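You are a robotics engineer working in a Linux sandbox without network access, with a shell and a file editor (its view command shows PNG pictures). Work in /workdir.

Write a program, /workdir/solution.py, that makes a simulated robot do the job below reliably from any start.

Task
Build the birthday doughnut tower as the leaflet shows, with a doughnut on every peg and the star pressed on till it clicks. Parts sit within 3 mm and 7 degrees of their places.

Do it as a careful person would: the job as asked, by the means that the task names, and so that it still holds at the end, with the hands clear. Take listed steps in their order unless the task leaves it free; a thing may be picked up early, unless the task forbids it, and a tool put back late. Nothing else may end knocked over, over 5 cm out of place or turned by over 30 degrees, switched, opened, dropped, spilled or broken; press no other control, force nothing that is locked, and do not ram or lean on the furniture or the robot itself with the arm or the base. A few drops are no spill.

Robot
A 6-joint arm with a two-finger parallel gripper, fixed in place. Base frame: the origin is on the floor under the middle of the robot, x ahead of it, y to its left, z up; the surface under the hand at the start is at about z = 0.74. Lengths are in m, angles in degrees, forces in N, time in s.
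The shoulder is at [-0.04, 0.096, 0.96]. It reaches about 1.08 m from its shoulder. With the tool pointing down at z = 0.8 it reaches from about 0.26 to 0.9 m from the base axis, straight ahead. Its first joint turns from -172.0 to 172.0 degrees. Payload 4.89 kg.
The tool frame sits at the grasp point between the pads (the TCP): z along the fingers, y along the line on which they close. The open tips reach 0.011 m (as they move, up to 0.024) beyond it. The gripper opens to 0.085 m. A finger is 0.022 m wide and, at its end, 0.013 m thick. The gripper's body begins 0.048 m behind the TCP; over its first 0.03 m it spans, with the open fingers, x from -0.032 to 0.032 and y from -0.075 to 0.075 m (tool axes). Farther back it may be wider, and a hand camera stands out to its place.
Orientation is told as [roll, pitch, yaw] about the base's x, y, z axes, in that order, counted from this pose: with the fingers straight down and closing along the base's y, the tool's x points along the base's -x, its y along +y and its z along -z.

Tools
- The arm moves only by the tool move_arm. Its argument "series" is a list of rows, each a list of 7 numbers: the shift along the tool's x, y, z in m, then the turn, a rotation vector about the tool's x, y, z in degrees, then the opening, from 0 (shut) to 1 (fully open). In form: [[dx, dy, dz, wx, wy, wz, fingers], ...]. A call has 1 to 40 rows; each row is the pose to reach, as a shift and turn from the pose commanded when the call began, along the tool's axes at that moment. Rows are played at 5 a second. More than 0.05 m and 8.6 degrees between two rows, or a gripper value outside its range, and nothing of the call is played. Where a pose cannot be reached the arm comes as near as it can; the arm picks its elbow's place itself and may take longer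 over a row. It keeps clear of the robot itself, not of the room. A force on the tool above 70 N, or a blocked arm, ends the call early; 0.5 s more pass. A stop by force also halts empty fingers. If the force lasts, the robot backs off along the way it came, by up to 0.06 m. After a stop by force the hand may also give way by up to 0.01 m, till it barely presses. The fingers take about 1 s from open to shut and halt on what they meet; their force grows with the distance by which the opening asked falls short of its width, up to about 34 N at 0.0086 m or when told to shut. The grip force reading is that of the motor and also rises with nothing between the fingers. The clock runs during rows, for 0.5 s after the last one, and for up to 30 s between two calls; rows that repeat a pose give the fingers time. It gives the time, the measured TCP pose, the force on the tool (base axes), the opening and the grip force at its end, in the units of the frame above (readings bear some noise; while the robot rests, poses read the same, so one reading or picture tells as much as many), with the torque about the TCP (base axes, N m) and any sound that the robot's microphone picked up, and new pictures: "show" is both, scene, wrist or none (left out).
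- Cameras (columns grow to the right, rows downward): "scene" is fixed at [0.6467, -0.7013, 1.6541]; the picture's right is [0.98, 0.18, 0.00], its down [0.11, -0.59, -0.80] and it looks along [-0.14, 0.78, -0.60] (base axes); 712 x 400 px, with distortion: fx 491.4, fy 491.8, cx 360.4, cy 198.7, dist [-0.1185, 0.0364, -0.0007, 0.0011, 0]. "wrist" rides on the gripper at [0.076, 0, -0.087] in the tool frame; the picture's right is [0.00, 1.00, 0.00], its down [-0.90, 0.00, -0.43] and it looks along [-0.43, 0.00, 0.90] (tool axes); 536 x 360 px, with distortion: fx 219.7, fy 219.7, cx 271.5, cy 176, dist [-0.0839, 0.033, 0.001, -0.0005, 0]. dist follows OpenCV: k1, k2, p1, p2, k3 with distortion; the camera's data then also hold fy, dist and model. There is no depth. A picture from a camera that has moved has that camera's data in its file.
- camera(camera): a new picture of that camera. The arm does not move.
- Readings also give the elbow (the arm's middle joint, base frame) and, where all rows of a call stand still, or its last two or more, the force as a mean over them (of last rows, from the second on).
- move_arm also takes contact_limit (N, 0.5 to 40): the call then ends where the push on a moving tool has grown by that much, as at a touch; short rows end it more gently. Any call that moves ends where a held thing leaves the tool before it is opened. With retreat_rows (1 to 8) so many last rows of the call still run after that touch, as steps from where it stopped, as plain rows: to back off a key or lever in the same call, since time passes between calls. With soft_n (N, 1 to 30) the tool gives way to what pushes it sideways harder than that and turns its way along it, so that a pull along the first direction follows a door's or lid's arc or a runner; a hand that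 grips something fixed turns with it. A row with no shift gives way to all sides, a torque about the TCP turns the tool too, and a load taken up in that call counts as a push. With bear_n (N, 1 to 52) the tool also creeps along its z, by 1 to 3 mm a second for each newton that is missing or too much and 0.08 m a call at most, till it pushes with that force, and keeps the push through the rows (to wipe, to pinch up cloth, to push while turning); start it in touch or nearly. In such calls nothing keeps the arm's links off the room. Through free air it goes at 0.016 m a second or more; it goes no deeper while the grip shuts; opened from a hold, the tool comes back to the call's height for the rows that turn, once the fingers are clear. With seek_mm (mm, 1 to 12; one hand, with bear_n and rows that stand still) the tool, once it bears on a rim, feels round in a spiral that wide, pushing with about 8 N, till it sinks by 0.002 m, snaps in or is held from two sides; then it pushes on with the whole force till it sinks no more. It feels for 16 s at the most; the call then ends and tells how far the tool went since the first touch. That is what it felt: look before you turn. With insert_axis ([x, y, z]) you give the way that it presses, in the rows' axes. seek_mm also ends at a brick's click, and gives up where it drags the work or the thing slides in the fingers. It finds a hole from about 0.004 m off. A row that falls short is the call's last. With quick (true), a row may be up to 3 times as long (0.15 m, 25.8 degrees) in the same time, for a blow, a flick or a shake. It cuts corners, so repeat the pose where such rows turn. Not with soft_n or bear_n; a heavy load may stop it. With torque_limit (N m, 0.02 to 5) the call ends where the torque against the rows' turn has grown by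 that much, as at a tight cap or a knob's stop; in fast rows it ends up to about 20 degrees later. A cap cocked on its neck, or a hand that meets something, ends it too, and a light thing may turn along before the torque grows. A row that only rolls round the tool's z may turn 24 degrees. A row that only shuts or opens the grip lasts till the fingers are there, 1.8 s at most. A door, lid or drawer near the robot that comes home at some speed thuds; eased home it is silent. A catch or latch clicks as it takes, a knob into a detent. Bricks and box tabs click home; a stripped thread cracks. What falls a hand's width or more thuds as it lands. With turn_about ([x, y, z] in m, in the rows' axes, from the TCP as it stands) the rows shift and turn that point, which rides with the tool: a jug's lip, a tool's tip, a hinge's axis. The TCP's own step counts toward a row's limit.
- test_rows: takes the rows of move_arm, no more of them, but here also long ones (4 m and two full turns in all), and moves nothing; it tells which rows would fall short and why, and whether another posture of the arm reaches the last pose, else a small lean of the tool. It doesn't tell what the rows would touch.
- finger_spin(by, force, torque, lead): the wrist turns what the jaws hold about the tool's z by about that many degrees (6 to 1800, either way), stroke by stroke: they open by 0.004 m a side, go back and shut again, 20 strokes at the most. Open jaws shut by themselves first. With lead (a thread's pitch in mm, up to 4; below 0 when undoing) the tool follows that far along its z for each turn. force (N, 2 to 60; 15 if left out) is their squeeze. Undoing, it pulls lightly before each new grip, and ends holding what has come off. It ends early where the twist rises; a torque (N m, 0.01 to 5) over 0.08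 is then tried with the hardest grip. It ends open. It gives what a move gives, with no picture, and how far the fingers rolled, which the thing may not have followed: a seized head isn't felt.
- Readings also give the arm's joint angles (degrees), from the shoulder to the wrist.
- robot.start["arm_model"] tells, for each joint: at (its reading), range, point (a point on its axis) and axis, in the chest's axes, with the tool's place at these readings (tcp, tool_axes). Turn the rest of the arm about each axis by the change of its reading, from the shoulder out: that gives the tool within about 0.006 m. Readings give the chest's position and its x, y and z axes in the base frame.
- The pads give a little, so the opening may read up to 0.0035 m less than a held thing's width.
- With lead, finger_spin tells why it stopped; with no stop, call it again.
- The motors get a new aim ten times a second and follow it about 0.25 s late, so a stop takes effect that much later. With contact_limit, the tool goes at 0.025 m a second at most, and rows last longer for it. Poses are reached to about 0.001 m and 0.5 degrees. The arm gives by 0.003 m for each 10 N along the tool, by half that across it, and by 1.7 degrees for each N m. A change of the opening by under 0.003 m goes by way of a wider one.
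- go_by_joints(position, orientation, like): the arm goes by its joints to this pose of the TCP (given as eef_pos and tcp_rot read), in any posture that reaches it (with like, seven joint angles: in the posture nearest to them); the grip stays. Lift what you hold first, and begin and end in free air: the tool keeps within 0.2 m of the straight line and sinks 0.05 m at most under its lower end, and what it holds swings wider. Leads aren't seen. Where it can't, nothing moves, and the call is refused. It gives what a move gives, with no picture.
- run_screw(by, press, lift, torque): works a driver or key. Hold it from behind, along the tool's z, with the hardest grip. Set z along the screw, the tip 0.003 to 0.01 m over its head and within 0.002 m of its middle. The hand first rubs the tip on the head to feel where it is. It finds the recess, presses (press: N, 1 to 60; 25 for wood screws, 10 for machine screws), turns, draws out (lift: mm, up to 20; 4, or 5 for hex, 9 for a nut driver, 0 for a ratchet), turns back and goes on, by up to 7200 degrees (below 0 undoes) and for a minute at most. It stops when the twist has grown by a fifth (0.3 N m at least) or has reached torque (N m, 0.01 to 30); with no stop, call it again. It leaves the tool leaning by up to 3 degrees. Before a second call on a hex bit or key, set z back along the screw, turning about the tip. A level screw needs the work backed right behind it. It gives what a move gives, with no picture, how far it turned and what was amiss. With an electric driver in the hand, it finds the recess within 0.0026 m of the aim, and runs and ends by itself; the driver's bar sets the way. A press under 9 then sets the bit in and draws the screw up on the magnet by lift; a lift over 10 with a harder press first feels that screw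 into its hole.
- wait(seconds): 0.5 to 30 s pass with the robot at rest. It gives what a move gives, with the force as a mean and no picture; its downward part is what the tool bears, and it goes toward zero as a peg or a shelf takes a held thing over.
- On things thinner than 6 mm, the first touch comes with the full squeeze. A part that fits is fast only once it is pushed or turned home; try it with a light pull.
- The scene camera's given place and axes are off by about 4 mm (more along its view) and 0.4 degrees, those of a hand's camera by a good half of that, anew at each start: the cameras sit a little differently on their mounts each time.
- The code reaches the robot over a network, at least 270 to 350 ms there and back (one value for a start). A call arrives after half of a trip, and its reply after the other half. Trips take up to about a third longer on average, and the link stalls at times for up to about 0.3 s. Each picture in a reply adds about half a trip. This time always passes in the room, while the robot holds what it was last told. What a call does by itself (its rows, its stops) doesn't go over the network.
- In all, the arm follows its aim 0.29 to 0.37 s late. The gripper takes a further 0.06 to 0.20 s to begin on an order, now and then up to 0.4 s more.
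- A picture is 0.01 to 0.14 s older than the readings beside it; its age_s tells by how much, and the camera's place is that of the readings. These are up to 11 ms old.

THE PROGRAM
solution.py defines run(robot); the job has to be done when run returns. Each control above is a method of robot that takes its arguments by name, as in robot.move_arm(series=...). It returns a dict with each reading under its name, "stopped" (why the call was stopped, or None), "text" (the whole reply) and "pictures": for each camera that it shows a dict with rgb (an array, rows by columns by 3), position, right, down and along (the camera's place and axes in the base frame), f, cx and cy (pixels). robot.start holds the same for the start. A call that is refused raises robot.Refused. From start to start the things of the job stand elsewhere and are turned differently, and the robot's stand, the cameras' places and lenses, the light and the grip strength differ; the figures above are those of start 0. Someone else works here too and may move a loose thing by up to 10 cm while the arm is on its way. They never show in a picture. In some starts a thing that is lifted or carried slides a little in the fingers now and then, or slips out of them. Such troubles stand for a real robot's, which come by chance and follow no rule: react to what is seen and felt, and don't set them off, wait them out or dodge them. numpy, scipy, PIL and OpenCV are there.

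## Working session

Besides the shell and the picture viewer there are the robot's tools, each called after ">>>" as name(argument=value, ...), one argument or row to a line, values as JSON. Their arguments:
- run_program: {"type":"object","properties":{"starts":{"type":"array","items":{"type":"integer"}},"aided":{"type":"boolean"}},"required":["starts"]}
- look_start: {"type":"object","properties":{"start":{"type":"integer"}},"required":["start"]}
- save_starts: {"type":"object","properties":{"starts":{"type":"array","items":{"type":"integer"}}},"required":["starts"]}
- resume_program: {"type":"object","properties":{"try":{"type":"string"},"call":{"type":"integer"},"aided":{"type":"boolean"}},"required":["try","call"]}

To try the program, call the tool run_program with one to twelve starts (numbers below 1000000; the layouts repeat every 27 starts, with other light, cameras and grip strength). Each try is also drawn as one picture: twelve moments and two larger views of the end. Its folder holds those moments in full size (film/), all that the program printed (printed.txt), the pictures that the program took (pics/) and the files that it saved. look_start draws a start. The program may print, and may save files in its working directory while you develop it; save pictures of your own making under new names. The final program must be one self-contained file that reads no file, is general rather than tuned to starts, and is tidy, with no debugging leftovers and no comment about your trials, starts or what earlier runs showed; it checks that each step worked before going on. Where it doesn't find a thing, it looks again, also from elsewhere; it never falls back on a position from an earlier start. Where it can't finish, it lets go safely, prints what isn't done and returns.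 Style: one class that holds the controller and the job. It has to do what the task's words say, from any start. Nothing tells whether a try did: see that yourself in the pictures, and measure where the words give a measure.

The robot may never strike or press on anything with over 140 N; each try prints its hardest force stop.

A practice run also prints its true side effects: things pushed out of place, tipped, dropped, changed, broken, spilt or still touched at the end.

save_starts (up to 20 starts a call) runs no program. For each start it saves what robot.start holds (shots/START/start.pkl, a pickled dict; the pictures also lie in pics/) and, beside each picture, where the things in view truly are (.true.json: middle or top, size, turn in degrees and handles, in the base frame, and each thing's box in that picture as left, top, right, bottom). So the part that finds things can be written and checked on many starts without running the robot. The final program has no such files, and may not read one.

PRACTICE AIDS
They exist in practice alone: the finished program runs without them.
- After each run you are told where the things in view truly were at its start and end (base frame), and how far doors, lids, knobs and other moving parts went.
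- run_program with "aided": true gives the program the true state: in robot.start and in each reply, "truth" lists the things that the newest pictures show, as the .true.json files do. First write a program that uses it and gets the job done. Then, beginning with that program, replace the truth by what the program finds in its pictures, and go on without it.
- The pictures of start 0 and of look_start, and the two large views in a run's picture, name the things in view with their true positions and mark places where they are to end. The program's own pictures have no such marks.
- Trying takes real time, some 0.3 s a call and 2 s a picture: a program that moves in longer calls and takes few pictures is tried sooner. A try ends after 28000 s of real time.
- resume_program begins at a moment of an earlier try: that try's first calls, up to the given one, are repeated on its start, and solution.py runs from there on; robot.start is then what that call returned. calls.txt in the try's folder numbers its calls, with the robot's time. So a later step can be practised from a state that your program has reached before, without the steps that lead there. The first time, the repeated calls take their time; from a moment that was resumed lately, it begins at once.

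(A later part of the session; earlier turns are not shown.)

>>> run_program(
  starts=[25,26,42,135,40,55,41,44,45,51,38,48],
  aided=true,
)

```text
start 25: the program ran to its end; ended at 1247 s after 389 calls; force stops 0; side effects: none; picture: runs/015_start25/film.png
truly, at the start (base frame, m): round tower base middle [0.45, 0.241, 0.758], turned -41.0 degrees; long pillar middle [0.794, 0.032, 0.783], turned 51.0 degrees; middle plate middle [0.722, 0.149, 0.762], turned -45.0 degrees; short pillar middle [0.646, 0.329, 0.761], turned 46.0 degrees; top plate middle [0.587, -0.021, 0.788], turned 53.0 degrees; chocolate doughnut middle [0.015, 0.59, 0.751], turned 100.0 degrees; chocolate doughnut middle [0.265, 0.46, 0.755], turned 93.0 degrees; chocolate doughnut middle [0.286, 0.826, 0.751], turned -4.0 degrees; chocolate doughnut middle [0.514, 0.438, 0.751], turned 62.0 degrees; chocolate doughnut middle [0.265, 0.356, 0.755], turned -66.0 degrees; chocolate doughnut middle [0.373, 0.583, 0.755], turned -38.0 degrees; chocolate doughnut middle [0.073, 0.666, 0.751], turned -165.0 degrees; chocolate doughnut middle [0.317, 0.513, 0.755], turned -55.0 degrees; pink doughnut middle [0.108, 0.513, 0.755], turned 135.0 degrees; pink doughnut middle [0.237, 0.663, 0.755], turned -64.0 degrees; pink doughnut middle [0.265, 0.565, 0.755], turned -108.0 degrees
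truly, at the end (base frame, m): round tower base middle [0.45, 0.241, 0.758], turned -41.0 degrees; long pillar middle [0.728, -0.084, 0.783], turned -132.0 degrees; middle plate middle [0.722, 0.149, 0.762], turned -45.0 degrees; short pillar middle [0.646, 0.329, 0.761], turned 46.0 degrees; top plate middle [0.587, -0.021, 0.788], turned 53.0 degrees; chocolate doughnut middle [0.015, 0.59, 0.751], turned 100.0 degrees; chocolate doughnut middle [0.265, 0.46, 0.755], turned 93.0 degrees; chocolate doughnut middle [0.286, 0.826, 0.751], turned -4.0 degrees; chocolate doughnut middle [0.514, 0.438, 0.751], turned 62.0 degrees; chocolate doughnut middle [0.265, 0.356, 0.755], turned -66.0 degrees; chocolate doughnut middle [0.373, 0.583, 0.755], turned -38.0 degrees; chocolate doughnut middle [0.073, 0.666, 0.751], turned -165.0 degrees; chocolate doughnut middle [0.317, 0.513, 0.755], turned -55.0 degrees; pink doughnut middle [0.108, 0.513, 0.755], turned 135.0 degrees; pink doughnut middle [0.237, 0.663, 0.755], turned -64.0 degrees; pink doughnut middle [0.265, 0.565, 0.755], turned -108.0 degrees
Setback: the long pillar would not go into its place.
Setback: the long pillar would not go into its place.
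Setback: the long pillar would not go into its place.
Setback: the long pillar would not go into its place.
Setback: the long pillar would not go into its place.
Setback: the long pillar would not go into its place.
Stopped, as the step with the long pillar could not be finished. Not done: long pillar, chocolate, middle plate, pink, short pillar, top plate, white, star.

start 26: the program ran to its end; ended at 1333 s after 495 calls; force stops 0; side effects: none; picture: runs/015_start26/film.png
truly, at the start (base frame, m): round tower base middle [0.526, 0.336, 0.758], turned -46.0 degrees; long pillar middle [0.643, 0.048, 0.792], turned -34.0 degrees; middle plate middle [0.797, 0.244, 0.762], turned -42.0 degrees; short pillar middle [0.623, 0.148, 0.77], turned -39.0 degrees; top plate middle [0.698, 0.125, 0.788], turned -23.0 degrees; chocolate doughnut middle [0.231, 0.531, 0.755], turned -172.0 degrees; chocolate doughnut middle [0.336, 0.531, 0.755], turned 93.0 degrees; chocolate doughnut middle [0.473, 0.619, 0.755], turned -51.0 degrees; chocolate doughnut middle [0.433, 0.797, 0.751], turned -172.0 degrees; chocolate doughnut middle [0.342, 0.411, 0.755], turned -135.0 degrees; chocolate doughnut middle [0.336, 0.905, 0.751], turned 64.0 degrees; chocolate doughnut middle [0.231, 0.636, 0.755], turned -13.0 degrees; chocolate doughnut middle [0.388, 0.583, 0.755], turned -55.0 degrees; pink doughnut middle [0.179, 0.583, 0.755], turned 135.0 degrees; pink doughnut middle [0.388, 0.479, 0.755], turned 146.0 degrees; pink doughnut middle [0.336, 0.636, 0.755], turned -108.0 degrees
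truly, at the end (base frame, m): round tower base middle [0.526, 0.336, 0.758], turned -46.0 degrees; middle plate middle [0.526, 0.336, 0.821], turned -47.0 degrees; top plate middle [0.527, 0.336, 0.899], turned 47.0 degrees; chocolate doughnut middle [0.562, 0.418, 0.767], turned 122.0 degrees; chocolate doughnut middle [0.607, 0.299, 0.767], turned 24.0 degrees; chocolate doughnut middle [0.443, 0.372, 0.767], turned -53.0 degrees; chocolate doughnut middle [0.489, 0.254, 0.767], turned 122.0 degrees; chocolate doughnut middle [0.441, 0.303, 0.767], turned -150.0 degrees; chocolate doughnut middle [0.609, 0.369, 0.767], turned -67.0 degrees; chocolate doughnut middle [0.558, 0.252, 0.767], turned -75.0 degrees; chocolate doughnut middle [0.493, 0.419, 0.767], turned -98.0 degrees; pink doughnut middle [0.579, 0.334, 0.825], turned 98.0 degrees; pink doughnut middle [0.473, 0.337, 0.825], turned -167.0 degrees; pink doughnut middle [0.527, 0.389, 0.825], turned -76.0 degrees; pink doughnut middle [0.524, 0.283, 0.825], turned 29.0 degrees; white doughnut middle [0.526, 0.335, 0.889], turned -150.0 degrees
Setback: the chocolate does not seem to sit in its place.
Setback: the top plate is not where it was.
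The tower is built, and the star has clicked.

start 42: the program ran to its end; ended at 1306 s after 482 calls; force stops 0; side effects: none; picture: runs/015_start42/film.png
truly, at the start (base frame, m): round tower base middle [0.509, 0.382, 0.758], turned -45.0 degrees; long pillar middle [0.569, 0.553, 0.783], turned 167.0 degrees; middle plate middle [0.757, 0.255, 0.762], turned -45.0 degrees; short pillar middle [0.751, -0.012, 0.761], turned -67.0 degrees; top plate middle [0.808, 0.064, 0.779], turned 69.0 degrees; chocolate doughnut middle [0.196, 0.566, 0.755], turned -172.0 degrees; chocolate doughnut middle [0.196, 0.822, 0.751], turned 41.0 degrees; chocolate doughnut middle [0.53, 0.82, 0.751], turned 28.0 degrees; chocolate doughnut middle [0.431, 0.57, 0.755], turned -168.0 degrees; chocolate doughnut middle [0.301, 0.462, 0.755], turned -66.0 degrees; chocolate doughnut middle [0.297, 0.755, 0.755], turned -73.0 degrees; chocolate doughnut middle [0.196, 0.671, 0.755], turned -13.0 degrees; chocolate doughnut middle [0.427, 0.865, 0.751], turned 87.0 degrees; pink doughnut middle [0.144, 0.619, 0.755], turned 135.0 degrees; pink doughnut middle [0.353, 0.514, 0.755], turned 146.0 degrees; pink doughnut middle [0.343, 0.958, 0.751], turned -87.0 degrees
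truly, at the end (base frame, m): round tower base middle [0.509, 0.382, 0.758], turned -45.0 degrees; middle plate middle [0.509, 0.383, 0.821], turned -46.0 degrees; short pillar middle [0.509, 0.383, 0.851], turned -45.0 degrees; top plate middle [0.509, 0.384, 0.899], turned 136.0 degrees; chocolate doughnut middle [0.592, 0.348, 0.767], turned 125.0 degrees; chocolate doughnut middle [0.473, 0.465, 0.767], turned 6.0 degrees; chocolate doughnut middle [0.593, 0.417, 0.767], turned 98.0 degrees; chocolate doughnut middle [0.474, 0.299, 0.767], turned 175.0 degrees; chocolate doughnut middle [0.426, 0.416, 0.767], turned -117.0 degrees; chocolate doughnut middle [0.543, 0.299, 0.767], turned -135.0 degrees; chocolate doughnut middle [0.543, 0.466, 0.767], turned -60.0 degrees; chocolate doughnut middle [0.426, 0.347, 0.767], turned 119.0 degrees; pink doughnut middle [0.456, 0.383, 0.825], turned 93.0 degrees; pink doughnut middle [0.562, 0.382, 0.825], turned 57.0 degrees; pink doughnut middle [0.509, 0.331, 0.825], turned 115.0 degrees; pink doughnut middle [0.511, 0.436, 0.825], turned -171.0 degrees
The tower is built, and the star has clicked.

start 135: the program ran to its end; ended at 1364 s after 481 calls; force stops 0; side effects: none; picture: runs/015_start135/film.png
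truly, at the start (base frame, m): round tower base middle [0.402, 0.399, 0.758], turned 50.0 degrees; long pillar middle [0.563, 0.484, 0.783], turned -82.0 degrees; middle plate middle [0.667, 0.309, 0.762], turned -145.0 degrees; short pillar middle [0.524, 0.519, 0.761], turned 168.0 degrees; top plate middle [0.656, 0.058, 0.779], turned -118.0 degrees; chocolate doughnut middle [-0.013, 0.821, 0.751], turned 104.0 degrees; chocolate doughnut middle [0.194, 0.602, 0.755], turned 93.0 degrees; chocolate doughnut middle [0.356, 0.893, 0.751], turned 59.0 degrees; chocolate doughnut middle [0.351, 0.654, 0.755], turned -150.0 degrees; chocolate doughnut middle [0.32, 0.808, 0.751], turned -118.0 degrees; chocolate doughnut middle [0.258, 0.934, 0.751], turned -56.0 degrees; chocolate doughnut middle [0.09, 0.706, 0.755], turned -13.0 degrees; chocolate doughnut middle [0.247, 0.654, 0.755], turned -55.0 degrees; pink doughnut middle [0.037, 0.654, 0.755], turned 135.0 degrees; pink doughnut middle [0.247, 0.549, 0.755], turned 146.0 degrees; pink doughnut middle [0.194, 0.706, 0.755], turned -108.0 degrees
truly, at the end (base frame, m): round tower base middle [0.402, 0.399, 0.758], turned 50.0 degrees; middle plate middle [0.402, 0.399, 0.821], turned -130.0 degrees; short pillar middle [0.402, 0.399, 0.851], turned -130.0 degrees; top plate middle [0.401, 0.4, 0.899], turned -38.0 degrees; chocolate doughnut middle [0.429, 0.484, 0.767], turned 27.0 degrees; chocolate doughnut middle [0.373, 0.313, 0.767], turned 33.0 degrees; chocolate doughnut middle [0.321, 0.357, 0.767], turned 96.0 degrees; chocolate doughnut middle [0.36, 0.478, 0.767], turned -151.0 degrees; chocolate doughnut middle [0.442, 0.319, 0.767], turned -167.0 degrees; chocolate doughnut middle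 [0.482, 0.439, 0.767], turned -15.0 degrees; chocolate doughnut middle [0.315, 0.426, 0.767], turned -66.0 degrees; chocolate doughnut middle [0.486, 0.371, 0.767], turned -114.0 degrees; pink doughnut middle [0.398, 0.452, 0.825], turned 132.0 degrees; pink doughnut middle [0.454, 0.404, 0.825], turned 67.0 degrees; pink doughnut middle [0.406, 0.346, 0.825], turned -88.0 degrees; pink doughnut middle [0.349, 0.395, 0.825], turned -78.0 degrees
The tower is built, and the star has clicked.

start 40: the program ran to its end; ended at 1590 s after 532 calls; force stops 0; side effects: none; picture: runs/015_start40/film.png
truly, at the start (base frame, m): round tower base middle [0.418, 0.447, 0.758], turned -43.0 degrees; long pillar middle [0.639, 0.511, 0.752], turned 120.0 degrees; middle plate middle [0.685, 0.273, 0.762], turned 57.0 degrees; short pillar middle [0.545, 0.208, 0.77], turned 137.0 degrees; top plate middle [0.582, 0.087, 0.783], turned 53.0 degrees; chocolate doughnut middle [0.076, 0.677, 0.755], turned 147.0 degrees; chocolate doughnut middle [0.23, 0.637, 0.755], turned 93.0 degrees; chocolate doughnut middle [0.274, 0.91, 0.751], turned -131.0 degrees; chocolate doughnut middle [0.387, 0.689, 0.755], turned -150.0 degrees; chocolate doughnut middle [0.23, 0.532, 0.755], turned -66.0 degrees; chocolate doughnut middle [0.23, 0.846, 0.755], turned 51.0 degrees; chocolate doughnut middle [0.09, 0.87, 0.751], turned -75.0 degrees; chocolate doughnut middle [0.282, 0.689, 0.755], turned -55.0 degrees; pink doughnut middle [0.035, 0.776, 0.751], turned 76.0 degrees; pink doughnut middle [0.282, 0.585, 0.755], turned 146.0 degrees; pink doughnut middle [0.23, 0.742, 0.755], turned -108.0 degrees
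truly, at the end (base frame, m): round tower base middle [0.418, 0.447, 0.758], turned -43.0 degrees; middle plate middle [0.418, 0.448, 0.821], turned 47.0 degrees; top plate middle [0.418, 0.447, 0.899], turned 140.0 degrees; chocolate doughnut middle [0.501, 0.415, 0.767], turned 100.0 degrees; chocolate doughnut middle [0.333, 0.48, 0.767], turned 50.0 degrees; chocolate doughnut middle [0.499, 0.484, 0.767], turned -71.0 degrees; chocolate doughnut middle [0.449, 0.531, 0.767], turned 144.0 degrees; chocolate doughnut middle [0.38, 0.53, 0.767], turned -109.0 degrees; chocolate doughnut middle [0.454, 0.365, 0.767], turned 96.0 degrees; chocolate doughnut middle [0.335, 0.411, 0.767], turned -57.0 degrees; chocolate doughnut middle [0.385, 0.363, 0.767], turned -101.0 degrees; pink doughnut middle [0.416, 0.5, 0.825], turned 65.0 degrees; pink doughnut middle [0.469, 0.448, 0.825], turned 67.0 degrees; pink doughnut middle [0.365, 0.445, 0.825], turned -140.0 degrees; pink doughnut middle [0.419, 0.395, 0.825], turned -48.0 degrees; white doughnut middle [0.418, 0.447, 0.889], turned -150.0 degrees
Setback: no way to grasp the white was found.
Setback: the white is not where it was.
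The tower is built, and the star has clicked.

start 55: the program ran to its end; ended at 1421 s after 509 calls; force stops 0; side effects: none; picture: runs/015_start55/film.png
truly, at the start (base frame, m): round tower base middle [0.509, 0.382, 0.758], turned -45.0 degrees; long pillar middle [0.699, 0.432, 0.783], turned -140.0 degrees; middle plate middle [0.757, 0.255, 0.762], turned -45.0 degrees; short pillar middle [0.488, 0.164, 0.752], turned 168.0 degrees; top plate middle [0.615, 0.091, 0.788], turned 137.0 degrees; chocolate doughnut middle [0.196, 0.566, 0.755], turned -172.0 degrees; chocolate doughnut middle [0.301, 0.566, 0.755], turned 93.0 degrees; chocolate doughnut middle [0.41, 0.923, 0.751], turned -49.0 degrees; chocolate doughnut middle [0.458, 0.619, 0.755], turned -150.0 degrees; chocolate doughnut middle [0.301, 0.462, 0.755], turned -66.0 degrees; chocolate doughnut middle [0.341, 0.707, 0.755], turned -14.0 degrees; chocolate doughnut middle [0.196, 0.671, 0.755], turned -13.0 degrees; chocolate doughnut middle [0.114, 0.746, 0.751], turned 128.0 degrees; pink doughnut middle [0.144, 0.619, 0.755], turned 135.0 degrees; pink doughnut middle [0.353, 0.514, 0.755], turned 146.0 degrees; pink doughnut middle [0.229, 0.903, 0.751], turned 93.0 degrees
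truly, at the end (base frame, m): round tower base middle [0.509, 0.382, 0.758], turned -45.0 degrees; middle plate middle [0.51, 0.383, 0.821], turned -45.0 degrees; top plate middle [0.511, 0.383, 0.899], turned 136.0 degrees; chocolate doughnut middle [0.592, 0.348, 0.767], turned 122.0 degrees; chocolate doughnut middle [0.474, 0.299, 0.767], turned 25.0 degrees; chocolate doughnut middle [0.592, 0.417, 0.767], turned -163.0 degrees; chocolate doughnut middle [0.542, 0.466, 0.767], turned -175.0 degrees; chocolate doughnut middle [0.425, 0.416, 0.767], turned -116.0 degrees; chocolate doughnut middle [0.426, 0.347, 0.767], turned 22.0 degrees; chocolate doughnut middle [0.543, 0.299, 0.767], turned -80.0 degrees; chocolate doughnut middle [0.474, 0.465, 0.767], turned 95.0 degrees; pink doughnut middle [0.457, 0.383, 0.825], turned 94.0 degrees; pink doughnut middle [0.563, 0.383, 0.825], turned 59.0 degrees; pink doughnut middle [0.51, 0.328, 0.825], turned 86.0 degrees; pink doughnut middle [0.511, 0.436, 0.825], turned -136.0 degrees; white doughnut middle [0.509, 0.382, 0.889], turned -152.0 degrees
The tower is built, and the star has clicked.

start 41: the program ran to its end; ended at 1670 s after 594 calls; force stops 0; side effects: none; picture: runs/015_start41/film.png
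truly, at the start (base frame, m): round tower base middle [0.454, 0.411, 0.758], turned -46.0 degrees; long pillar middle [0.736, 0.062, 0.783], turned -108.0 degrees; middle plate middle [0.775, 0.247, 0.762], turned 45.0 degrees; short pillar middle [0.678, 0.477, 0.761], turned -144.0 degrees; top plate middle [0.641, 0.076, 0.788], turned 134.0 degrees; chocolate doughnut middle [0.161, 0.602, 0.755], turned -172.0 degrees; chocolate doughnut middle [0.265, 0.602, 0.755], turned 93.0 degrees; chocolate doughnut middle [0.213, 0.759, 0.755], turned -161.0 degrees; chocolate doughnut middle [0.422, 0.654, 0.755], turned -150.0 degrees; chocolate doughnut middle [0.322, 0.532, 0.755], turned -142.0 degrees; chocolate doughnut middle [0.265, 0.811, 0.755], turned 51.0 degrees; chocolate doughnut middle [0.067, 0.81, 0.751], turned -144.0 degrees; chocolate doughnut middle [0.51, 0.827, 0.751], turned 133.0 degrees; pink doughnut middle [0.108, 0.654, 0.755], turned 135.0 degrees; pink doughnut middle [0.225, 0.929, 0.751], turned -47.0 degrees; pink doughnut middle [0.352, 0.869, 0.751], turned 10.0 degrees
truly, at the end (base frame, m): round tower base middle [0.454, 0.411, 0.758], turned -46.0 degrees; middle plate middle [0.455, 0.41, 0.821], turned 43.0 degrees; short pillar middle [0.454, 0.411, 0.851], turned -140.0 degrees; top plate middle [0.454, 0.411, 0.899], turned 126.0 degrees; chocolate doughnut middle [0.536, 0.375, 0.767], turned 121.0 degrees; chocolate doughnut middle [0.371, 0.446, 0.767], turned 55.0 degrees; chocolate doughnut middle [0.421, 0.494, 0.767], turned -108.0 degrees; chocolate doughnut middle [0.487, 0.326, 0.767], turned 129.0 degrees; chocolate doughnut middle [0.37, 0.378, 0.767], turned -161.0 degrees; chocolate doughnut middle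 [0.417, 0.328, 0.767], turned 43.0 degrees; chocolate doughnut middle [0.489, 0.493, 0.767], turned 141.0 degrees; chocolate doughnut middle [0.537, 0.443, 0.767], turned -170.0 degrees; pink doughnut middle [0.401, 0.412, 0.825], turned 69.0 degrees; pink doughnut middle [0.456, 0.465, 0.825], turned -40.0 degrees; pink doughnut middle [0.452, 0.357, 0.825], turned 23.0 degrees; pink doughnut middle [0.507, 0.409, 0.825], turned 138.0 degrees
Setback: the fingers met something on the way to the chocolate.
Setback: no way to grasp the white was found.
Setback: no way to grasp the white was found.
Setback: no way to grasp the white was found.
Setback: the star does not seem to sit in its place.
Setback: the star does not seem to sit in its place.
Setback: the star does not seem to sit in its place.
Setback: the star does not seem to sit in its place.
Setback: the star does not seem to sit in its place.
g)[:, 2].min() - TABLE_Z, 0.012))
                    ~~~~~~~~~~~~^^^^^^^
  File "solution.py", line 1091, in look_at
    self.travel(vantage, opening)
    ~~~~~~~~~~~^^^^^^^^^^^^^^^^^^
  File "solution.py", line 1072, in travel
    return self.play(route, opening)
           ~~~~~~~~~^^^^^^^^^^^^^^^^
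  File "solution.py", line 1032, in play
    reply = self.robot.move_arm(series=rows.tolist(), **options)
  File "solution.py", line 1631, in call
    if DEV.t > 2300 or DEV.prints > 8: raise KeyError('dev cap')
                                       ^^^^^^^^^^^^^^^^^^^^^^^^^
KeyError: 'dev cap'

start 44: the program ran to its end; ended at 1324 s after 459 calls; force stops 0; side effects: none; picture: runs/015_start44/film.png
truly, at the start (base frame, m): round tower base middle [0.474, 0.346, 0.758], turned -45.0 degrees; long pillar middle [0.823, 0.126, 0.783], turned 10.0 degrees; middle plate middle [0.731, 0.231, 0.762], turned -45.0 degrees; short pillar middle [0.468, 0.131, 0.752], turned -16.0 degrees; top plate middle [0.698, 0.063, 0.788], turned 35.0 degrees; chocolate doughnut middle [0.161, 0.531, 0.755], turned -172.0 degrees; chocolate doughnut middle [0.366, 0.65, 0.755], turned 143.0 degrees; chocolate doughnut middle [0.222, 0.899, 0.751], turned -3.0 degrees; chocolate doughnut middle [0.422, 0.583, 0.755], turned -150.0 degrees; chocolate doughnut middle [0.265, 0.426, 0.755], turned -66.0 degrees; chocolate doughnut middle [0.291, 0.735, 0.755], turned -28.0 degrees; chocolate doughnut middle [0.161, 0.636, 0.755], turned -13.0 degrees; chocolate doughnut middle [0.317, 0.583, 0.755], turned -55.0 degrees; pink doughnut middle [0.108, 0.583, 0.755], turned 135.0 degrees; pink doughnut middle [0.317, 0.479, 0.755], turned 146.0 degrees; pink doughnut middle [0.461, 0.739, 0.751], turned -8.0 degrees
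truly, at the end (base frame, m): round tower base middle [0.474, 0.347, 0.758], turned -45.0 degrees; middle plate middle [0.474, 0.347, 0.821], turned -46.0 degrees; short pillar middle [0.474, 0.347, 0.851], turned 137.0 degrees; top plate middle [0.474, 0.348, 0.899], turned 47.0 degrees; chocolate doughnut middle [0.556, 0.313, 0.767], turned 125.0 degrees; chocolate doughnut middle [0.39, 0.38, 0.767], turned 172.0 degrees; chocolate doughnut middle [0.439, 0.264, 0.767], turned -99.0 degrees; chocolate doughnut middle [0.507, 0.264, 0.767], turned 151.0 degrees; chocolate doughnut middle [0.39, 0.313, 0.767], turned -133.0 degrees; chocolate doughnut middle [0.557, 0.38, 0.767], turned 9.0 degrees; chocolate doughnut middle [0.438, 0.43, 0.767], turned -32.0 degrees; chocolate doughnut middle [0.507, 0.43, 0.767], turned -88.0 degrees; pink doughnut middle [0.42, 0.347, 0.825], turned 100.0 degrees; pink doughnut middle [0.527, 0.347, 0.825], turned 53.0 degrees; pink doughnut middle [0.474, 0.399, 0.825], turned 26.0 degrees; pink doughnut middle [0.473, 0.294, 0.825], turned 158.0 degrees
The tower is built, and the star has clicked.

start 45: the program ran to its end; ended at 1566 s after 532 calls; force stops 0; side effects: none; picture: runs/015_start45/film.png
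truly, at the start (base frame, m): round tower base middle [0.362, 0.446, 0.758], turned -48.0 degrees; long pillar middle [0.502, 0.188, 0.792], turned -92.0 degrees; middle plate middle [0.703, 0.243, 0.762], turned -132.0 degrees; short pillar middle [0.596, 0.435, 0.77], turned 148.0 degrees; top plate middle [0.571, 0.084, 0.782], turned 12.0 degrees; chocolate doughnut middle [0.054, 0.637, 0.755], turned -172.0 degrees; chocolate doughnut middle [-0.044, 0.852, 0.751], turned 118.0 degrees; chocolate doughnut middle [0.316, 0.689, 0.755], turned -150.0 degrees; chocolate doughnut middle [0.057, 0.766, 0.755], turned -17.0 degrees; chocolate doughnut middle [-0.119, 0.746, 0.751], turned 31.0 degrees; chocolate doughnut middle [0.1, 0.961, 0.751], turned -37.0 degrees; chocolate doughnut middle [0.211, 0.689, 0.755], turned -55.0 degrees; pink doughnut middle [0.002, 0.689, 0.755], turned 135.0 degrees; pink doughnut middle [0.252, 0.607, 0.755], turned 180.0 degrees; pink doughnut middle [0.159, 0.742, 0.755], turned -108.0 degrees; pink doughnut middle [0.264, 0.742, 0.755], turned 157.0 degrees
truly, at the end (base frame, m): round tower base middle [0.362, 0.446, 0.758], turned -48.0 degrees; middle plate middle [0.363, 0.447, 0.821], turned -138.0 degrees; short pillar middle [0.363, 0.447, 0.851], turned 133.0 degrees; top plate middle [0.363, 0.447, 0.899], turned 44.0 degrees; chocolate doughnut middle [0.444, 0.407, 0.767], turned 137.0 degrees; chocolate doughnut middle [0.401, 0.527, 0.767], turned 38.0 degrees; chocolate doughnut middle [0.281, 0.484, 0.767], turned -89.0 degrees; chocolate doughnut middle [0.448, 0.475, 0.767], turned -148.0 degrees; chocolate doughnut middle [0.277, 0.415, 0.767], turned -32.0 degrees; chocolate doughnut middle [0.392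, 0.36, 0.767], turned -6.0 degrees; chocolate doughnut middle [0.323, 0.366, 0.767], turned -126.0 degrees; chocolate doughnut middle [0.332, 0.531, 0.767], turned -71.0 degrees; pink doughnut middle [0.309, 0.449, 0.825], turned 88.0 degrees; pink doughnut middle [0.367, 0.5, 0.825], turned 92.0 degrees; pink doughnut middle [0.415, 0.444, 0.825], turned 178.0 degrees; pink doughnut middle [0.36, 0.393, 0.825], turned 176.0 degrees
Setback: the fingers met something on the way to the chocolate.
The tower is built, and the star has clicked.

start 51: the program ran to its end; ended at 1318 s after 476 calls; force stops 0; side effects: none; picture: runs/015_start51/film.png
truly, at the start (base frame, m): round tower base middle [0.474, 0.488, 0.758], turned -45.0 degrees; long pillar middle [0.613, 0.466, 0.759], turned 50.0 degrees; middle plate middle [0.726, 0.362, 0.762], turned -44.0 degrees; short pillar middle [0.631, 0.18, 0.77], turned -176.0 degrees; top plate middle [0.525, 0.269, 0.788], turned 128.0 degrees; chocolate doughnut middle [0.306, 0.863, 0.755], turned 7.0 degrees; chocolate doughnut middle [0.265, 0.672, 0.755], turned 93.0 degrees; chocolate doughnut middle [0.151, 0.944, 0.751], turned -127.0 degrees; chocolate doughnut middle [0.422, 0.725, 0.755], turned -150.0 degrees; chocolate doughnut middle [0.272, 0.554, 0.755], turned 136.0 degrees; chocolate doughnut middle [0.503, 0.898, 0.751], turned -58.0 degrees; chocolate doughnut middle [0.161, 0.777, 0.755], turned -13.0 degrees; chocolate doughnut middle [0.317, 0.725, 0.755], turned -55.0 degrees; pink doughnut middle [0.108, 0.725, 0.755], turned 135.0 degrees; pink doughnut middle [0.317, 0.62, 0.755], turned 146.0 degrees; pink doughnut middle [0.265, 0.777, 0.755], turned -108.0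 degrees
truly, at the end (base frame, m): round tower base middle [0.474, 0.488, 0.758], turned -45.0 degrees; middle plate middle [0.474, 0.489, 0.821], turned -46.0 degrees; top plate middle [0.474, 0.49, 0.899], turned 138.0 degrees; chocolate doughnut middle [0.506, 0.572, 0.767], turned -35.0 degrees; chocolate doughnut middle [0.438, 0.405, 0.767], turned 41.0 degrees; chocolate doughnut middle [0.558, 0.522, 0.767], turned -82.0 degrees; chocolate doughnut middle [0.507, 0.405, 0.767], turned 162.0 degrees; chocolate doughnut middle [0.39, 0.522, 0.767], turned 128.0 degrees; chocolate doughnut middle [0.392, 0.454, 0.767], turned -140.0 degrees; chocolate doughnut middle [0.556, 0.454, 0.767], turned -70.0 degrees; chocolate doughnut middle [0.438, 0.572, 0.767], turned -101.0 degrees; pink doughnut middle [0.42, 0.491, 0.825], turned 103.0 degrees; pink doughnut middle [0.526, 0.487, 0.825], turned 71.0 degrees; pink doughnut middle [0.476, 0.541, 0.825], turned -93.0 degrees; pink doughnut middle [0.472, 0.436, 0.825], turned -174.0 degrees; white doughnut middle [0.473, 0.489, 0.889], turned -132.0 degrees
The tower is built, and the star has clicked.

start 38: the program ran to its end; ended at 1357 s after 477 calls; force stops 0; side effects: none; picture: runs/015_start38/film.png
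truly, at the start (base frame, m): round tower base middle [0.417, 0.454, 0.758], turned -44.0 degrees; long pillar middle [0.719, 0.429, 0.792], turned -8.0 degrees; middle plate middle [0.784, 0.328, 0.762], turned -42.0 degrees; short pillar middle [0.759, 0.195, 0.752], turned -17.0 degrees; top plate middle [0.649, 0.111, 0.783], turned -19.0 degrees; chocolate doughnut middle [0.345, 0.944, 0.751], turned 136.0 degrees; chocolate doughnut middle [0.23, 0.637, 0.755], turned 93.0 degrees; chocolate doughnut middle [0.177, 0.794, 0.755], turned -161.0 degrees; chocolate doughnut middle [0.387, 0.689, 0.755], turned -150.0 degrees; chocolate doughnut middle [0.543, 0.597, 0.751], turned -91.0 degrees; chocolate doughnut middle [0.23, 0.846, 0.755], turned 51.0 degrees; chocolate doughnut middle [0.113, 0.924, 0.751], turned -105.0 degrees; chocolate doughnut middle [0.282, 0.689, 0.755], turned -55.0 degrees; pink doughnut middle [0.035, 0.866, 0.751], turned -139.0 degrees; pink doughnut middle [0.282, 0.585, 0.755], turned 146.0 degrees; pink doughnut middle [0.23, 0.742, 0.755], turned -108.0 degrees
truly, at the end (base frame, m): round tower base middle [0.417, 0.454, 0.758], turned -44.0 degrees; middle plate middle [0.417, 0.455, 0.821], turned -45.0 degrees; top plate middle [0.416, 0.455, 0.899], turned 43.0 degrees; chocolate doughnut middle [0.499, 0.489, 0.767], turned -169.0 degrees; chocolate doughnut middle [0.332, 0.488, 0.767], turned 55.0 degrees; chocolate doughnut middle [0.452, 0.371, 0.767], turned 138.0 degrees; chocolate doughnut middle [0.38, 0.537, 0.767], turned 166.0 degrees; chocolate doughnut middle [0.5, 0.422, 0.767], turned -95.0 degrees; chocolate doughnut middle [0.449, 0.538, 0.767], turned 75.0 degrees; chocolate doughnut middle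 [0.334, 0.418, 0.767], turned -91.0 degrees; chocolate doughnut middle [0.382, 0.37, 0.767], turned -111.0 degrees; pink doughnut middle [0.416, 0.402, 0.825], turned -164.0 degrees; pink doughnut middle [0.469, 0.455, 0.825], turned 71.0 degrees; pink doughnut middle [0.363, 0.454, 0.825], turned -127.0 degrees; pink doughnut middle [0.416, 0.508, 0.825], turned 178.0 degrees; white doughnut middle [0.415, 0.455, 0.912], turned 60.0 degrees
The tower is built, and the star has clicked.

start 48: the program ran to its end; ended at 1388 s after 485 calls; force stops 0; side effects: none; picture: runs/015_start48/film.png
truly, at the start (base frame, m): round tower base middle [0.474, 0.488, 0.758], turned -45.0 degrees; long pillar middle [0.526, 0.296, 0.792], turned 31.0 degrees; middle plate middle [0.736, 0.37, 0.762], turned -44.0 degrees; short pillar middle [0.67, 0.533, 0.761], turned -102.0 degrees; top plate middle [0.675, 0.122, 0.783], turned -46.0 degrees; chocolate doughnut middle [0.161, 0.672, 0.755], turned -172.0 degrees; chocolate doughnut middle [0.178, 0.959, 0.751], turned 175.0 degrees; chocolate doughnut middle [0.258, 0.818, 0.755], turned 87.0 degrees; chocolate doughnut middle [0.579, 0.63, 0.751], turned 143.0 degrees; chocolate doughnut middle [0.433, 0.726, 0.755], turned -54.0 degrees; chocolate doughnut middle [0.399, 0.929, 0.751], turned 105.0 degrees; chocolate doughnut middle [0.161, 0.777, 0.755], turned -13.0 degrees; chocolate doughnut middle [0.317, 0.725, 0.755], turned -55.0 degrees; pink doughnut middle [0.108, 0.725, 0.755], turned 135.0 degrees; pink doughnut middle [0.317, 0.62, 0.755], turned 146.0 degrees; pink doughnut middle [0.087, 0.86, 0.751], turned -70.0 degrees
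truly, at the end (base frame, m): round tower base middle [0.474, 0.488, 0.758], turned -45.0 degrees; middle plate middle [0.475, 0.488, 0.821], turned -45.0 degrees; short pillar middle [0.474, 0.487, 0.851], turned -44.0 degrees; top plate middle [0.474, 0.487, 0.899], turned -43.0 degrees; chocolate doughnut middle [0.439, 0.571, 0.767], turned 140.0 degrees; chocolate doughnut middle [0.391, 0.453, 0.767], turned -172.0 degrees; chocolate doughnut middle [0.509, 0.571, 0.767], turned 17.0 degrees; chocolate doughnut middle [0.508, 0.404, 0.767], turned 145.0 degrees; chocolate doughnut middle [0.557, 0.452, 0.767], turned -126.0 degrees; chocolate doughnut middle [0.557, 0.52, 0.767], turned 156.0 degrees; chocolate doughnut middle [0.439, 0.404, 0.767], turned 28.0 degrees; chocolate doughnut middle [0.391, 0.521, 0.767], turned -69.0 degrees; pink doughnut middle [0.421, 0.488, 0.825], turned 154.0 degrees; pink doughnut middle [0.527, 0.487, 0.825], turned -160.0 degrees; pink doughnut middle [0.474, 0.434, 0.825], turned -65.0 degrees; pink doughnut middle [0.474, 0.541, 0.825], turned -178.0 degrees
Setback: the chocolate is not where it was.
Setback: the fingers did not get the chocolate.
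Setback: the pink is not where it was.
Setback: the pink is not where it was.
The tower is built, and the star has clicked.
```

```bash
cd /workdir; head -60 runs/015_start25/dev.txt
```

```text
 25    71   37 stock [3, 5, 7, 9, 11, 13, 15, 17, 19, 21, 23, 25] [413.5 421.3] lacking {}
 25    71   37     middle plate [722.7 148.6 757.4] tilt 0 score 0.86 ERR [ 0.7 -0.4  2.4] tilt 0/0 yaw -0.1
 25    71   37     chocolate [265.3 355.6 757.2] tilt 4 score 0.82 ERR [ 0.3 -0.4  1.9] tilt 4/0
 25    71   37     top plate [588.3 -22.7 796.7] tilt 3 score 0.93 ERR [ 1.1 -1.5  4.2] tilt 3/0
 25    71   37     long pillar [795.3  30.9 774.3] tilt 0 score 0.78 ERR [ 1.3 -1.1  1.8] tilt 0/0 yaw 1.6
 25    71   37     short pillar [646.1 328.7 759.1] tilt 0 score 0.70 ERR [ 0.1 -0.3  2.6] tilt 0/0 yaw 1.7
 25    71   37     star [613.4  57.5 787.9] tilt 0 score 0.65 
 25    71   37 room 7 mount [ 0.5  1.5 -0.6] [-0.   0.   0.2] [450.1 240.5 742.2] 154.5 ERR [ 0.1 -0.5  2.2] tilt 0/0 yaw 15.5
 31   120   38 stock [27, 29, 31] [795.3  30.9] lacking {}
 31   120   38     long pillar [794.2  31.2 775.1] tilt 0 score 0.72 ERR [ 0.2 -0.8  2.6] tilt 0/0 yaw -0.0
 31   120   38 plan long pillar [794.2  31.2 775.1] cost 0.0+0.1+0.1 w 24/40/33 tilts 0 0 tcp [ 0.   0.  48.2]
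 34   131   39   standoff score 0.59 [ 0.4 -0.3  0.1] ERR [ 0.5 -1.1  2.7] tilt 0/0 yaw 0.4
 38   140   39   grip w 23.8 d [-0.  -0.  -0.3] [-0.1 -0.   0. ] score 0.41 ERR [-0.6 -0.2 -2.3] tilt 0/0 yaw -0.0
 40   147   39   grip w 23.8 d [ 0.   0.  -0.2] [-0.1 -0.   0. ] score 0.30 ERR [-0.5 -0.  -2.6] tilt 0/0 yaw -0.4
 40   147   39   tower False score 0.38 [ 0.1 -0.2]
 46   169   39   LOCATE score 0.58 [-0.2  0. ] [0. 0.] ERR [ 0.1 -0.5  2.2] tilt 0/0 yaw 15.5
 48   178   39   grip w 23.8 d [ 0.  -0.   0.3] [-0.  -0.1  0. ] score 0.41 ERR [-0.5 -0.6 -2.8] tilt 0/0 yaw -0.2
 50   182   39   lower 3 N: 11.3 [0.3 0.3] [-0.4, -0.3, 0.9]
 51   183   39   lower 6 N: 11.4 [0.4 0.2] [-0.2, 0.6, 0.8]
 58   206   40   LOCATE score 0.58 [-0.3  0.1] [0. 0.] ERR [ 0.1 -0.5  2.2] tilt 0/0 yaw 15.5
 60   216   40   grip w 23.8 d [ 0.  -0.  -0.2] [-0. -0.  0.] score 0.31 ERR [-0.6 -0.3 -3.3] tilt 0/0 yaw -0.4
 60   216   40   tower False score 0.39 [ 0.  -0.2]
 66   237   40   LOCATE score 0.58 [-0.3 -0. ] [0. 0.] ERR [ 0.1 -0.5  2.2] tilt 0/0 yaw 15.5
 68   246   40   grip w 23.8 d [0.  0.  0.1] [-0. -0.  0.] score 0.39 ERR [-0.5 -0.1 -2.8] tilt 0/0 yaw -0.4
 70   250   40   lower 3 N: 12.4 [ 0.9 -0.9] [0.0, 1.4, 1.3]
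 71   251   40   lower 6 N: 11.3 [0.4 0.3] [0.1, -0.2, 2.4]
 78   275   41   LOCATE score 0.58 [-0.2 -0.1] [0. 0.] ERR [ 0.1 -0.5  2.2] tilt 0/0 yaw 15.5
 78   275   41 PRINT Setback: the long pillar would not go into its place. (last fit 0.58 [-0.2 -0.1  0. ])
 82   288   41   grip w 23.8 d [0.  0.  0.3] [-0. -0.  0.] score 0.41 ERR [-0.6 -0.6 -2.4] tilt 0/0 yaw -0.3
 84   292   41   lower 3 N: 10.6 [0.2 0. ] [-0.5, 0.0, 0.8]
 93   318   42 stock [89, 91, 93] [727.6 -85. ] lacking {}
 93   318   42     long pillar [726.4 -85.  774.8] tilt 0 score 0.70 ERR [ 0.4 -0.   2.3] tilt 0/0 yaw 0.6
 93   318   42 plan long pillar [726.4 -85.  774.8] cost 0.0+0.1+0.1 w 24/40/33 tilts 0 0 tcp [ 0.   0.  48.2]
 96   328   42   standoff score 0.66 [ 0.4 -0.4  0.2] ERR [ 0.8 -0.4  2.4] tilt 0/0 yaw 0.5
100   337   42   grip w 24.0 d [0.  0.  0.1] [-0.1 -0.2  0. ] score 0.39 ERR [-1.  -0.1 -1.8] tilt 0/0 yaw -0.3
102   347   42   grip w 24.0 d [ 0.  -0.  -0.2] [-0.  -0.1  0. ] score 0.31 ERR [-0.4  0.1 -2.3] tilt 0/0 yaw -0.3
102   347   42   tower False score 0.38 [-0.  -0.2]
108   369   42   LOCATE score 0.57 [-0.2 -0.1] [0. 0.] ERR [ 0.1 -0.5  2.2] tilt 0/0 yaw 15.5
110   378   43   grip w 24.0 d [ 0.  -0.   0.3] [-0.1 -0.1  0. ] score 0.32 ERR [-0.2  0.3 -2.1] tilt 0/0 yaw 0.4
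112   381   43   lower 3 N: 11.5 [0.6 0.5] [-1.2, -0.1, -0.5]
113   383   43   lower 6 N: 10.4 [ 0.9 -0.1] [0.0, -1.1, 0.8]
114   384   43   lower 15 N: 10.8 [0.4 0.1] [1.9, -1.7, 1.4]
121   408   43   LOCATE score 0.57 [-0.3 -0.1] [0. 0.] ERR [ 0.1 -0.5  2.2] tilt 0/0 yaw 15.5
123   417   43   grip w 24.0 d [ 0.  -0.   0.1] [-0.1 -0.1  0. ] score 0.38 ERR [-0.3  0.2 -1.7] tilt 0/0 yaw -0.3
123   417   43   tower False score 0.39 [-0.  -0.2]
129   438   43   LOCATE score 0.57 [-0.1 -0.1] [0. 0.] ERR [ 0.1 -0.5  2.2] tilt 0/0 yaw 15.5
131   448   44   grip w 24.0 d [0.  0.  0.1] [-0. -0.  0.] score 0.30 ERR [-0.9 -0.4 -1.1] tilt 0/1 yaw -0.3
133   451   44   lower 3 N: 12.3 [-0.  -0.7] [-0.5, 0.5, 0.0]
134   453   44   lower 6 N: 10.5 [ 0.7 -0. ] [1.9, 1.2, 0.7]
135   454   44   lower 15 N: 10.3 [0.8 0.1] [2.8, 0.4, 1.4]
142   478   44   LOCATE score 0.58 [-0.4 -0.1] [0. 0.] ERR [ 0.1 -0.5  2.2] tilt 0/0 yaw 15.5
142   478   44 PRINT Setback: the long pillar would not go into its place. (last fit 0.58 [-0.4 -0.1  0. ])
146   491   44   grip w 24.0 d [ 0.  -0.  -0.2] [-0.  -0.1  0. ] score 0.39 ERR [-0.4 -0.1 -2.1] tilt 0/0 yaw -0.4
148   495   44   lower 3 N: 9.9 [-1.1 -0.7] [0.3, -0.7, 0.7]
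157   521   45 stock [153, 155, 157] [726.2 -85.6] lacking {}
157   521   45     long pillar [725.2 -85.4 775. ] tilt 0 score 0.70 ERR [ 0.2 -0.4  2.5] tilt 0/0 yaw 0.2
157   521   45 plan long pillar [725.2 -85.4 775. ] cost 0.0+0.2+0.1 w 24/40/33 tilts 0 0 tcp [ 0.   0.  48.2]
160   529   45   standoff score 0.70 [0.4 0.4 0.1] ERR [0.6 0.  2.6] tilt 0/0 yaw -0.1
164   538   45   grip w 23.9 d [-0.  0. -0.] [ 0. -0. -0.] score 0.38 ERR [ 0.1 -0.3 -2.2] tilt 0/0 yaw 0.2
166   548   46   grip w 23.9 d [ 0.   0.  -0.1] [-0.1 -0.   0. ] score 0.36 ERR [ 0.3 -0.1 -2.8] tilt 0/0 yaw -0.3
```

```bash
cd /workdir && awk '/plan top plate/{f=1} f' runs/015_start41/dev.txt | cut -c1-170 | head -130; grep -B4 -A6 "met something" runs/015_start41/dev.txt | cut -c1-170
```

```text
372  1057   70 plan top plate [640.6  76.3 793.6] cost 0.0+0.0+0.1 w 10/26/19 tilts 0 0 tcp [ 0.   0.  58.5]
375  1067   70   standoff score 0.93 [-0.   0.1 -0.3] ERR [-0.5  0.4  0.8] tilt 0/0
379  1075   70   grip w 10.0 d [-0.1  0.   0.3] [ 0.  -0.6  0. ] score 0.11 ERR [-0.3  0.4  0.1] tilt 1/0
381  1082   70   grip w 10.0 d [0.  0.  0.1] [0.  0.2 0. ] score 0.19 ERR [ 0.4  0.2 -0.3] tilt 0/1
381  1082   70   tower True score 0.81 [-0.2 -0.3]
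383  1088   70   lower 3 N: 9.8 [ 0.6 -0.3] [-0.1, -0.3, -0.4]
386  1094   70   lower 3 N: 9.3 [ 0.3 -0.2] [0.1, -0.8, 0.0]
389  1100   70   lower 3 N: -0.3 [1.4 0.1] [0.3, 0.2, 1.7]
392  1105   70   lower 3 N: 0.1 [1.3 0.3] [0.6, 0.0, 0.5]
393  1107   70   lower 15 N: -0.0 [1.6 0.4] [-0.5, -1.0, 9.4]
397  1114   70   sits True top plate 0 [-0.2 -1.1 -0.6] tilt 0 yaw 31.0 score 0.91 ERR [-0.4  0.2 -0.3] tilt 0/0
403  1135   71   tower True score 0.72 [-0.1 -0.1]
403  1135   71   tower True score 0.87 [-0.4 -0.4]
403  1135   71   sits True top plate 0 [-0.3 -0.8 -0. ] tilt 0 yaw 2.8 score 0.91 ERR [-0.5 -0.1  0.3] tilt 0/0
403  1135   71 plan white [211.9 549.2 757. ] cost 0.0+0.0+0.0 w 55/71/64 tilts 0 0 tcp [ 0.   0.  24.7]
406  1144   71   standoff score 0.84 [ 0.4  1.  -0.5] 
410  1153   71   grip w 55.6 d [ 0.  -0.   1.2] [-0.  -0.1 -0. ] score 0.26 
412  1160   72   grip w 55.6 d [-0.  -0.  -0.8] [ 0.   0.1 -0. ] score 0.24 
412  1160   72   tower True score 0.86 [-0.2 -0.1]
414  1168   72   lower 3 N: 0.4 [0.3 0. ] [0.1, 0.9, 0.3]
414  1168   72   centred after 0 [0.4 0.1 0.2]
418  1175   72   sits True white 0 [0.5 0.5 2.2] tilt 0 yaw -9.6 score 0.70 
418  1175   72 plan white [212.  654.7 756.6] cost 0.0+0.0+0.3 w 55/71/64 tilts 0 0 tcp [ 0.   0.  24.7]
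421  1183   72   standoff score 0.83 [-0.1 -0.1  0.3] 
425  1192   72   grip w 55.1 d [-0.1 -0.  -0.6] [-0.   0.1  0. ] score 0.14 
427  1200   72   grip w 55.1 d [-0.  -0.   0.5] [ 0.   0.1 -0. ] score 0.20 
427  1200   72   tower True score 0.84 [-0.3  0. ]
429  1206   72   lower 3 N: 1.3 [0.1 0.4] [0.6, 0.6, -0.1]
432  1210   72   centred after 3 [-0.5  0.5  0.9]
436  1217   73   sits True white 1 [0.7 1.3 2. ] tilt 0 yaw -10.0 score 0.91 
442  1235   73   tower True score 0.85 [-0.5 -0.4]
442  1235   73   tower True score 0.74 [ 0.3 -0.2]
442  1235   73   sits False white 0 [0.4 2.3 0. ] tilt 4 yaw -11.3 score 0.71 
442  1235   73   NOT CONFIRMED white score 0.67
442  1235   73   sits True white 1 [0.  0.6 1. ] tilt 0 yaw -9.8 score 0.72 
448  1253   75 stock [444, 446, 448] [454.  410.7] lacking {}
448  1253   75     white [454.2 410.4 885.7] tilt 178 score 0.55 
448  1253   75   sits False white 0 [-0.1  0.4 19.4] tilt 178 yaw -34.1 score 0.55 
448  1253   76 plan white [454.2 410.4 885.7] NONE
448  1253   76 plan white [454.2 410.4 885.7] NONE
448  1253   77 plan white [454.2 410.4 885.7] NONE
448  1253   77 PRINT Setback: no way to grasp the white was found. (last fit 0.23 [ 3.3 -2.2  0.5])
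454  1272   79 stock [450, 452, 454] [454.2 410.4] lacking {}
454  1272   79     white [453.2 411.1 885.9] tilt 177 score 0.56 
454  1272   79   sits False white 0 [ 0.5  0.7 19.6] tilt 177 yaw -41.2 score 0.56 
454  1272   80 plan white [453.2 411.1 885.9] NONE
454  1272   80 plan white [453.2 411.1 885.9] NONE
454  1272   81 plan white [453.2 411.1 885.9] NONE
454  1272   81 PRINT Setback: no way to grasp the white was found. (last fit 0.28 [-1.8 -2.2  0.9])
460  1290   83 stock [456, 458, 460] [453.2 411.1] lacking {}
460  1290   83     white [455.3 409.4 885.6] tilt 177 score 0.57 
460  1290   83   sits False white 0 [-1.2  0.2 19.3] tilt 177 yaw -8.6 score 0.57 
460  1290   83 plan white [455.3 409.4 885.6] NONE
460  1290   84 plan white [455.3 409.4 885.6] NONE
460  1290   85 plan white [455.3 409.4 885.6] NONE
460  1290   85 PRINT Setback: no way to grasp the white was found. (last fit 0.03 [-1.1 -1.1 -1. ])
466  1315   86 stock [462, 464, 466] [455.3 409.4] lacking {}
466  1315   86     white [453.5 410.3 889.8] tilt 0 score 0.75 
466  1315   86   sits True white 0 [0.1 0.6 0.4] tilt 0 yaw -43.3 score 0.75 
472  1338   86   tower True score 0.84 [-0.6 -0. ]
472  1338   86   tower True score 0.74 [ 0.5 -0.2]
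472  1338   86   sits True white 1 [0.1 0.4 1.2] tilt 0 yaw -7.9 score 0.73 
472  1338   87   sits True white 0 [0.2 0.4 0.7] tilt 0 yaw -42.0 score 0.68 
478  1362   88 stock [474, 476, 478] [596.5 374.6] lacking {}
478  1362   88     star [597.3 374.7 755. ] tilt 81 score 0.73 
478  1362   90 plan star [597.3 374.7 755. ] cost 3.8+2.1+5.4 w 18/34/60 tilts 10 75 tcp [ -5.5 -20.4  15.7]
481  1372   90   standoff score 0.86 [-0.1  0.2 -0.3] 
485  1380   90   grip w 18.4 d [-0.  -0.   0.1] [-0.  -0.1  0. ] score 0.06 
488  1392   91   grip w 18.4 d [0.7 0.  0.2] [-0.  0.  0.] score 0.04 
488  1392   91   tower True score 0.62 [0.5 0.3]
490  1398   91 HEARD snap
490  1398   91   lower 3 N: -0.1 [-0.3 -1.2] [-0.3, -1.9, 1.6]
491  1400   91   lower 15 N: -0.3 [ 0.1 -0.9] [0.5, 0.3, 9.7]
495  1407   91   sits False star 0 [-0.5 -0.8  0.4] tilt 0 yaw 8.0 score 0.84 
495  1407   91   NOT CONFIRMED star score 0.84
495  1407   91 PRINT Setback: the star does not seem to sit in its place. (last fit 0.84 [0.1 0.  0. ])
501  1429   92 stock [497, 499, 501] [454.  410.7] lacking {}
501  1429   92     star [454.9 410.9 963.6] tilt 0 score 0.60 
501  1429   92   sits False star 0 [-0.5 -0.8 -0.2] tilt 0 yaw 9.1 score 0.60 
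501  1429   92 plan star [454.9 410.9 963.6] cost 0.0+0.2+0.6 w 6/22/15 tilts 0 0 tcp [ 0.   0.  58.4]
505  1443   92   standoff score 0.50 [-0.1  0.2 -0. ] 
509  1452   92   grip w 5.8 d [-0.   0.   0.1] [ 0. -0. -0.] score 0.13 
511  1456   93   grip w 5.8 d [-0.  -0.   3.4] [0. 0. 0.] score 0.11 
513  1459   93   grip w 5.8 d [-0.  0.  3.] [ 0. -0.  0.] score 0.11 
513  1459   93   tower True score 0.75 [-0.5 -0.1]
515  1465   93   lower 3 N: -4.0 [ 0.6 -0.3] [-0.1, 0.3, -1.1]
516  1467   93   lower 15 N: -3.9 [ 0.6 -0.3] [0.1, 0.4, -1.2]
517  1468   93   lower 28 N: -2.8 [-0.2 -0.4] [-0.6, -0.2, 3.6]
521  1475   93   sits False star 0 [-0.1  0.7 -0.8] tilt 0 yaw 0.5 score 0.44 
521  1475   93   NOT CONFIRMED star score 0.44
521  1475   93 PRINT Setback: the star does not seem to sit in its place. (last fit 0.44 [ 0.1  0.1 -0.3])
527  1494   94 stock [523, 525, 527] [454.  410.7] lacking {}
527  1494   94     star [453.5 410.2 963.7] tilt 0 score 0.60 
527  1494   94   sits False star 0 [-0.   0.7 -0.1] tilt 0 yaw 0.6 score 0.60 
527  1494   94 plan star [453.5 410.2 963.7] cost 0.0+0.3+0.6 w 6/22/15 tilts 0 0 tcp [ 0.   0.  58.4]
530  1502   95   standoff score 0.73 [ 0.1 -0.4 -0. ] 
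534  1511   95   grip w 6.1 d [-0.  -0.   2.9] [-0. -0. -0.] score 0.22 
537  1522   95   grip w 6.1 d [0.  0.  0.1] [-0.  0.  0.] score 0.13 
537  1522   95   tower True score 0.74 [-0.3 -0.2]
539  1528   95   lower 3 N: -3.2 [ 0.1 -0.6] [0.5, 0.2, 1.1]
540  1530   95   lower 15 N: -3.2 [-0.  -0.6] [-0.6, -0.1, 0.1]
541  1531   95   lower 28 N: 0.7 [ 0.2 -0.4] [-0.4, 0.5, 9.8]
545  1538   95   sits False star 0 [-0.2  0.5 -0.4] tilt 0 yaw 0.7 score 0.49 
545  1538   95   NOT CONFIRMED star score 0.49
545  1538   95 PRINT Setback: the star does not seem to sit in its place. (last fit 0.49 [ 0.1 -0.3 -0.2])
551  1558   96 stock [547, 549, 551] [454.  410.7] lacking {}
551  1558   96     star [453.9 410.  963.9] tilt 0 score 0.61 
551  1558   96   sits False star 0 [-0.4  0.6  0. ] tilt 0 yaw 0.4 score 0.61 
551  1558   97 plan star [453.9 410.  963.9] cost 0.0+1.0+0.6 w 6/22/15 tilts 0 0 tcp [ 0.   0.  58.4]
555  1572   97   standoff score 0.49 [-0.2  0.3 -0. ] 
559  1580   97   grip w 6.0 d [-0.   0.  -0.5] [ 0. -0. -0.] score 0.12 
561  1584   97   grip w 6.0 d [-0.  -0.  -0.1] [ 0. -0. -0.] score 0.13 
561  1584   97   tower True score 0.74 [-0.5 -0.1]
563  1590   97   lower 3 N: 0.7 [-0.2 -0.1] [-0.3, -0.5, 0.1]
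564  1591   97   lower 15 N: 0.5 [ 0.4 -0.2] [-1.2, -0.2, 9.2]
565  1593   97   lower 28 N: 4.4 [0.9 0.1] [-2.0, -0.2, 16.0]
569  1600   97   sits False star 0 [-0.1  0.3 -0.5] tilt 0 yaw 0.5 score 0.47 
569  1600   97   NOT CONFIRMED star score 0.47
569  1600   97 PRINT Setback: the star does not seem to sit in its place. (last fit 0.47 [ 0.1 -0.  -0.2])
575  1619  101 stock [571, 573, 575] [454.  410.7] lacking {}
575  1619  101     star [453.9 410.1 963.7] tilt 0 score 0.59 
575  1619  101   sits False star 0 [-0.3  0.5 -0.1] tilt 0 yaw 0.5 score 0.59 
575  1619  101 plan star [453.9 410.1 963.7] cost 0.0+1.2+0.6 w 6/22/15 tilts 0 0 tcp [ 0.   0.  58.4]
578  1630  102   standoff score 0.73 [ 0.2 -0.4 -0. ] 
582  1639  102   grip w 6.1 d [-0.   0.  -1.6] [-0.  -0.1 -0. ] score 0.18 
585  1649  102   grip w 6.1 d [0.  0.  0.6] [0. 0. 0.] score 0.13 
585  1649  102   tower True score 0.73 [-0.4 -0.2]
587  1655  102   lower 3 N: 0.6 [0.  0.2] [0.2, -0.1, -0.7]
588  1657  102   lower 15 N: 0.6 [0.3 0.3] [-0.2, -0.7, 9.0]
589  1658  102   lower 28 N: 4.5 [0.4 0.6] [0.2, -1.5, 17.7]
201   583   54 stock [197, 199, 201] [510.1 826.6] lacking {}
201   583   54     chocolate [509.5 826.5 751.5] tilt 0 score 0.69 ERR [-0.5 -0.5  0.2] tilt 0/0
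201   583   54 plan chocolate [509.5 826.5 751.5] cost 1.0+1.0+0.3 w 55/71/64 tilts 15 15 tcp [-4.1  0.  26.7]
204   593   55   standoff score 0.67 [ 0.5 -0.1 -0.7] ERR [-0.  -0.6 -0.5] tilt 1/0
206   599   55 PRINT Setback: the fingers met something on the way to the chocolate. (last fit 0.67 [ 0.5 -0.1 -0.7])
213   616   56 stock [209, 211, 213] [509.5 826.5] lacking {}
213   616   56     chocolate [505.1 878.  751.9] tilt 0 score 0.72 ERR [0.1 0.  0.6] tilt 0/0
213   616   56 plan chocolate [505.1 878.  751.9] cost 1.9+0.3+0.5 w 55/71/64 tilts 30 30 tcp [-3.5  0.  27.6]
216   625   56   standoff score 0.76 [ 0.5  1.  -1. ] ERR [ 0.6  1.  -0.4] tilt 1/0
220   634   56   grip w 53.9 d [-0.3  0.  -0.5] [ 0.  -0.1 -0. ] score 0.11 ERR [-0.5  0.2  0.7] tilt 0/0
223   650   58   grip w 53.9 d [-0.3 -0.  -0.5] [-0.  -0.3  0. ] score 0.17 ERR [-0.8  0.1  0. ] tilt 0/0
```

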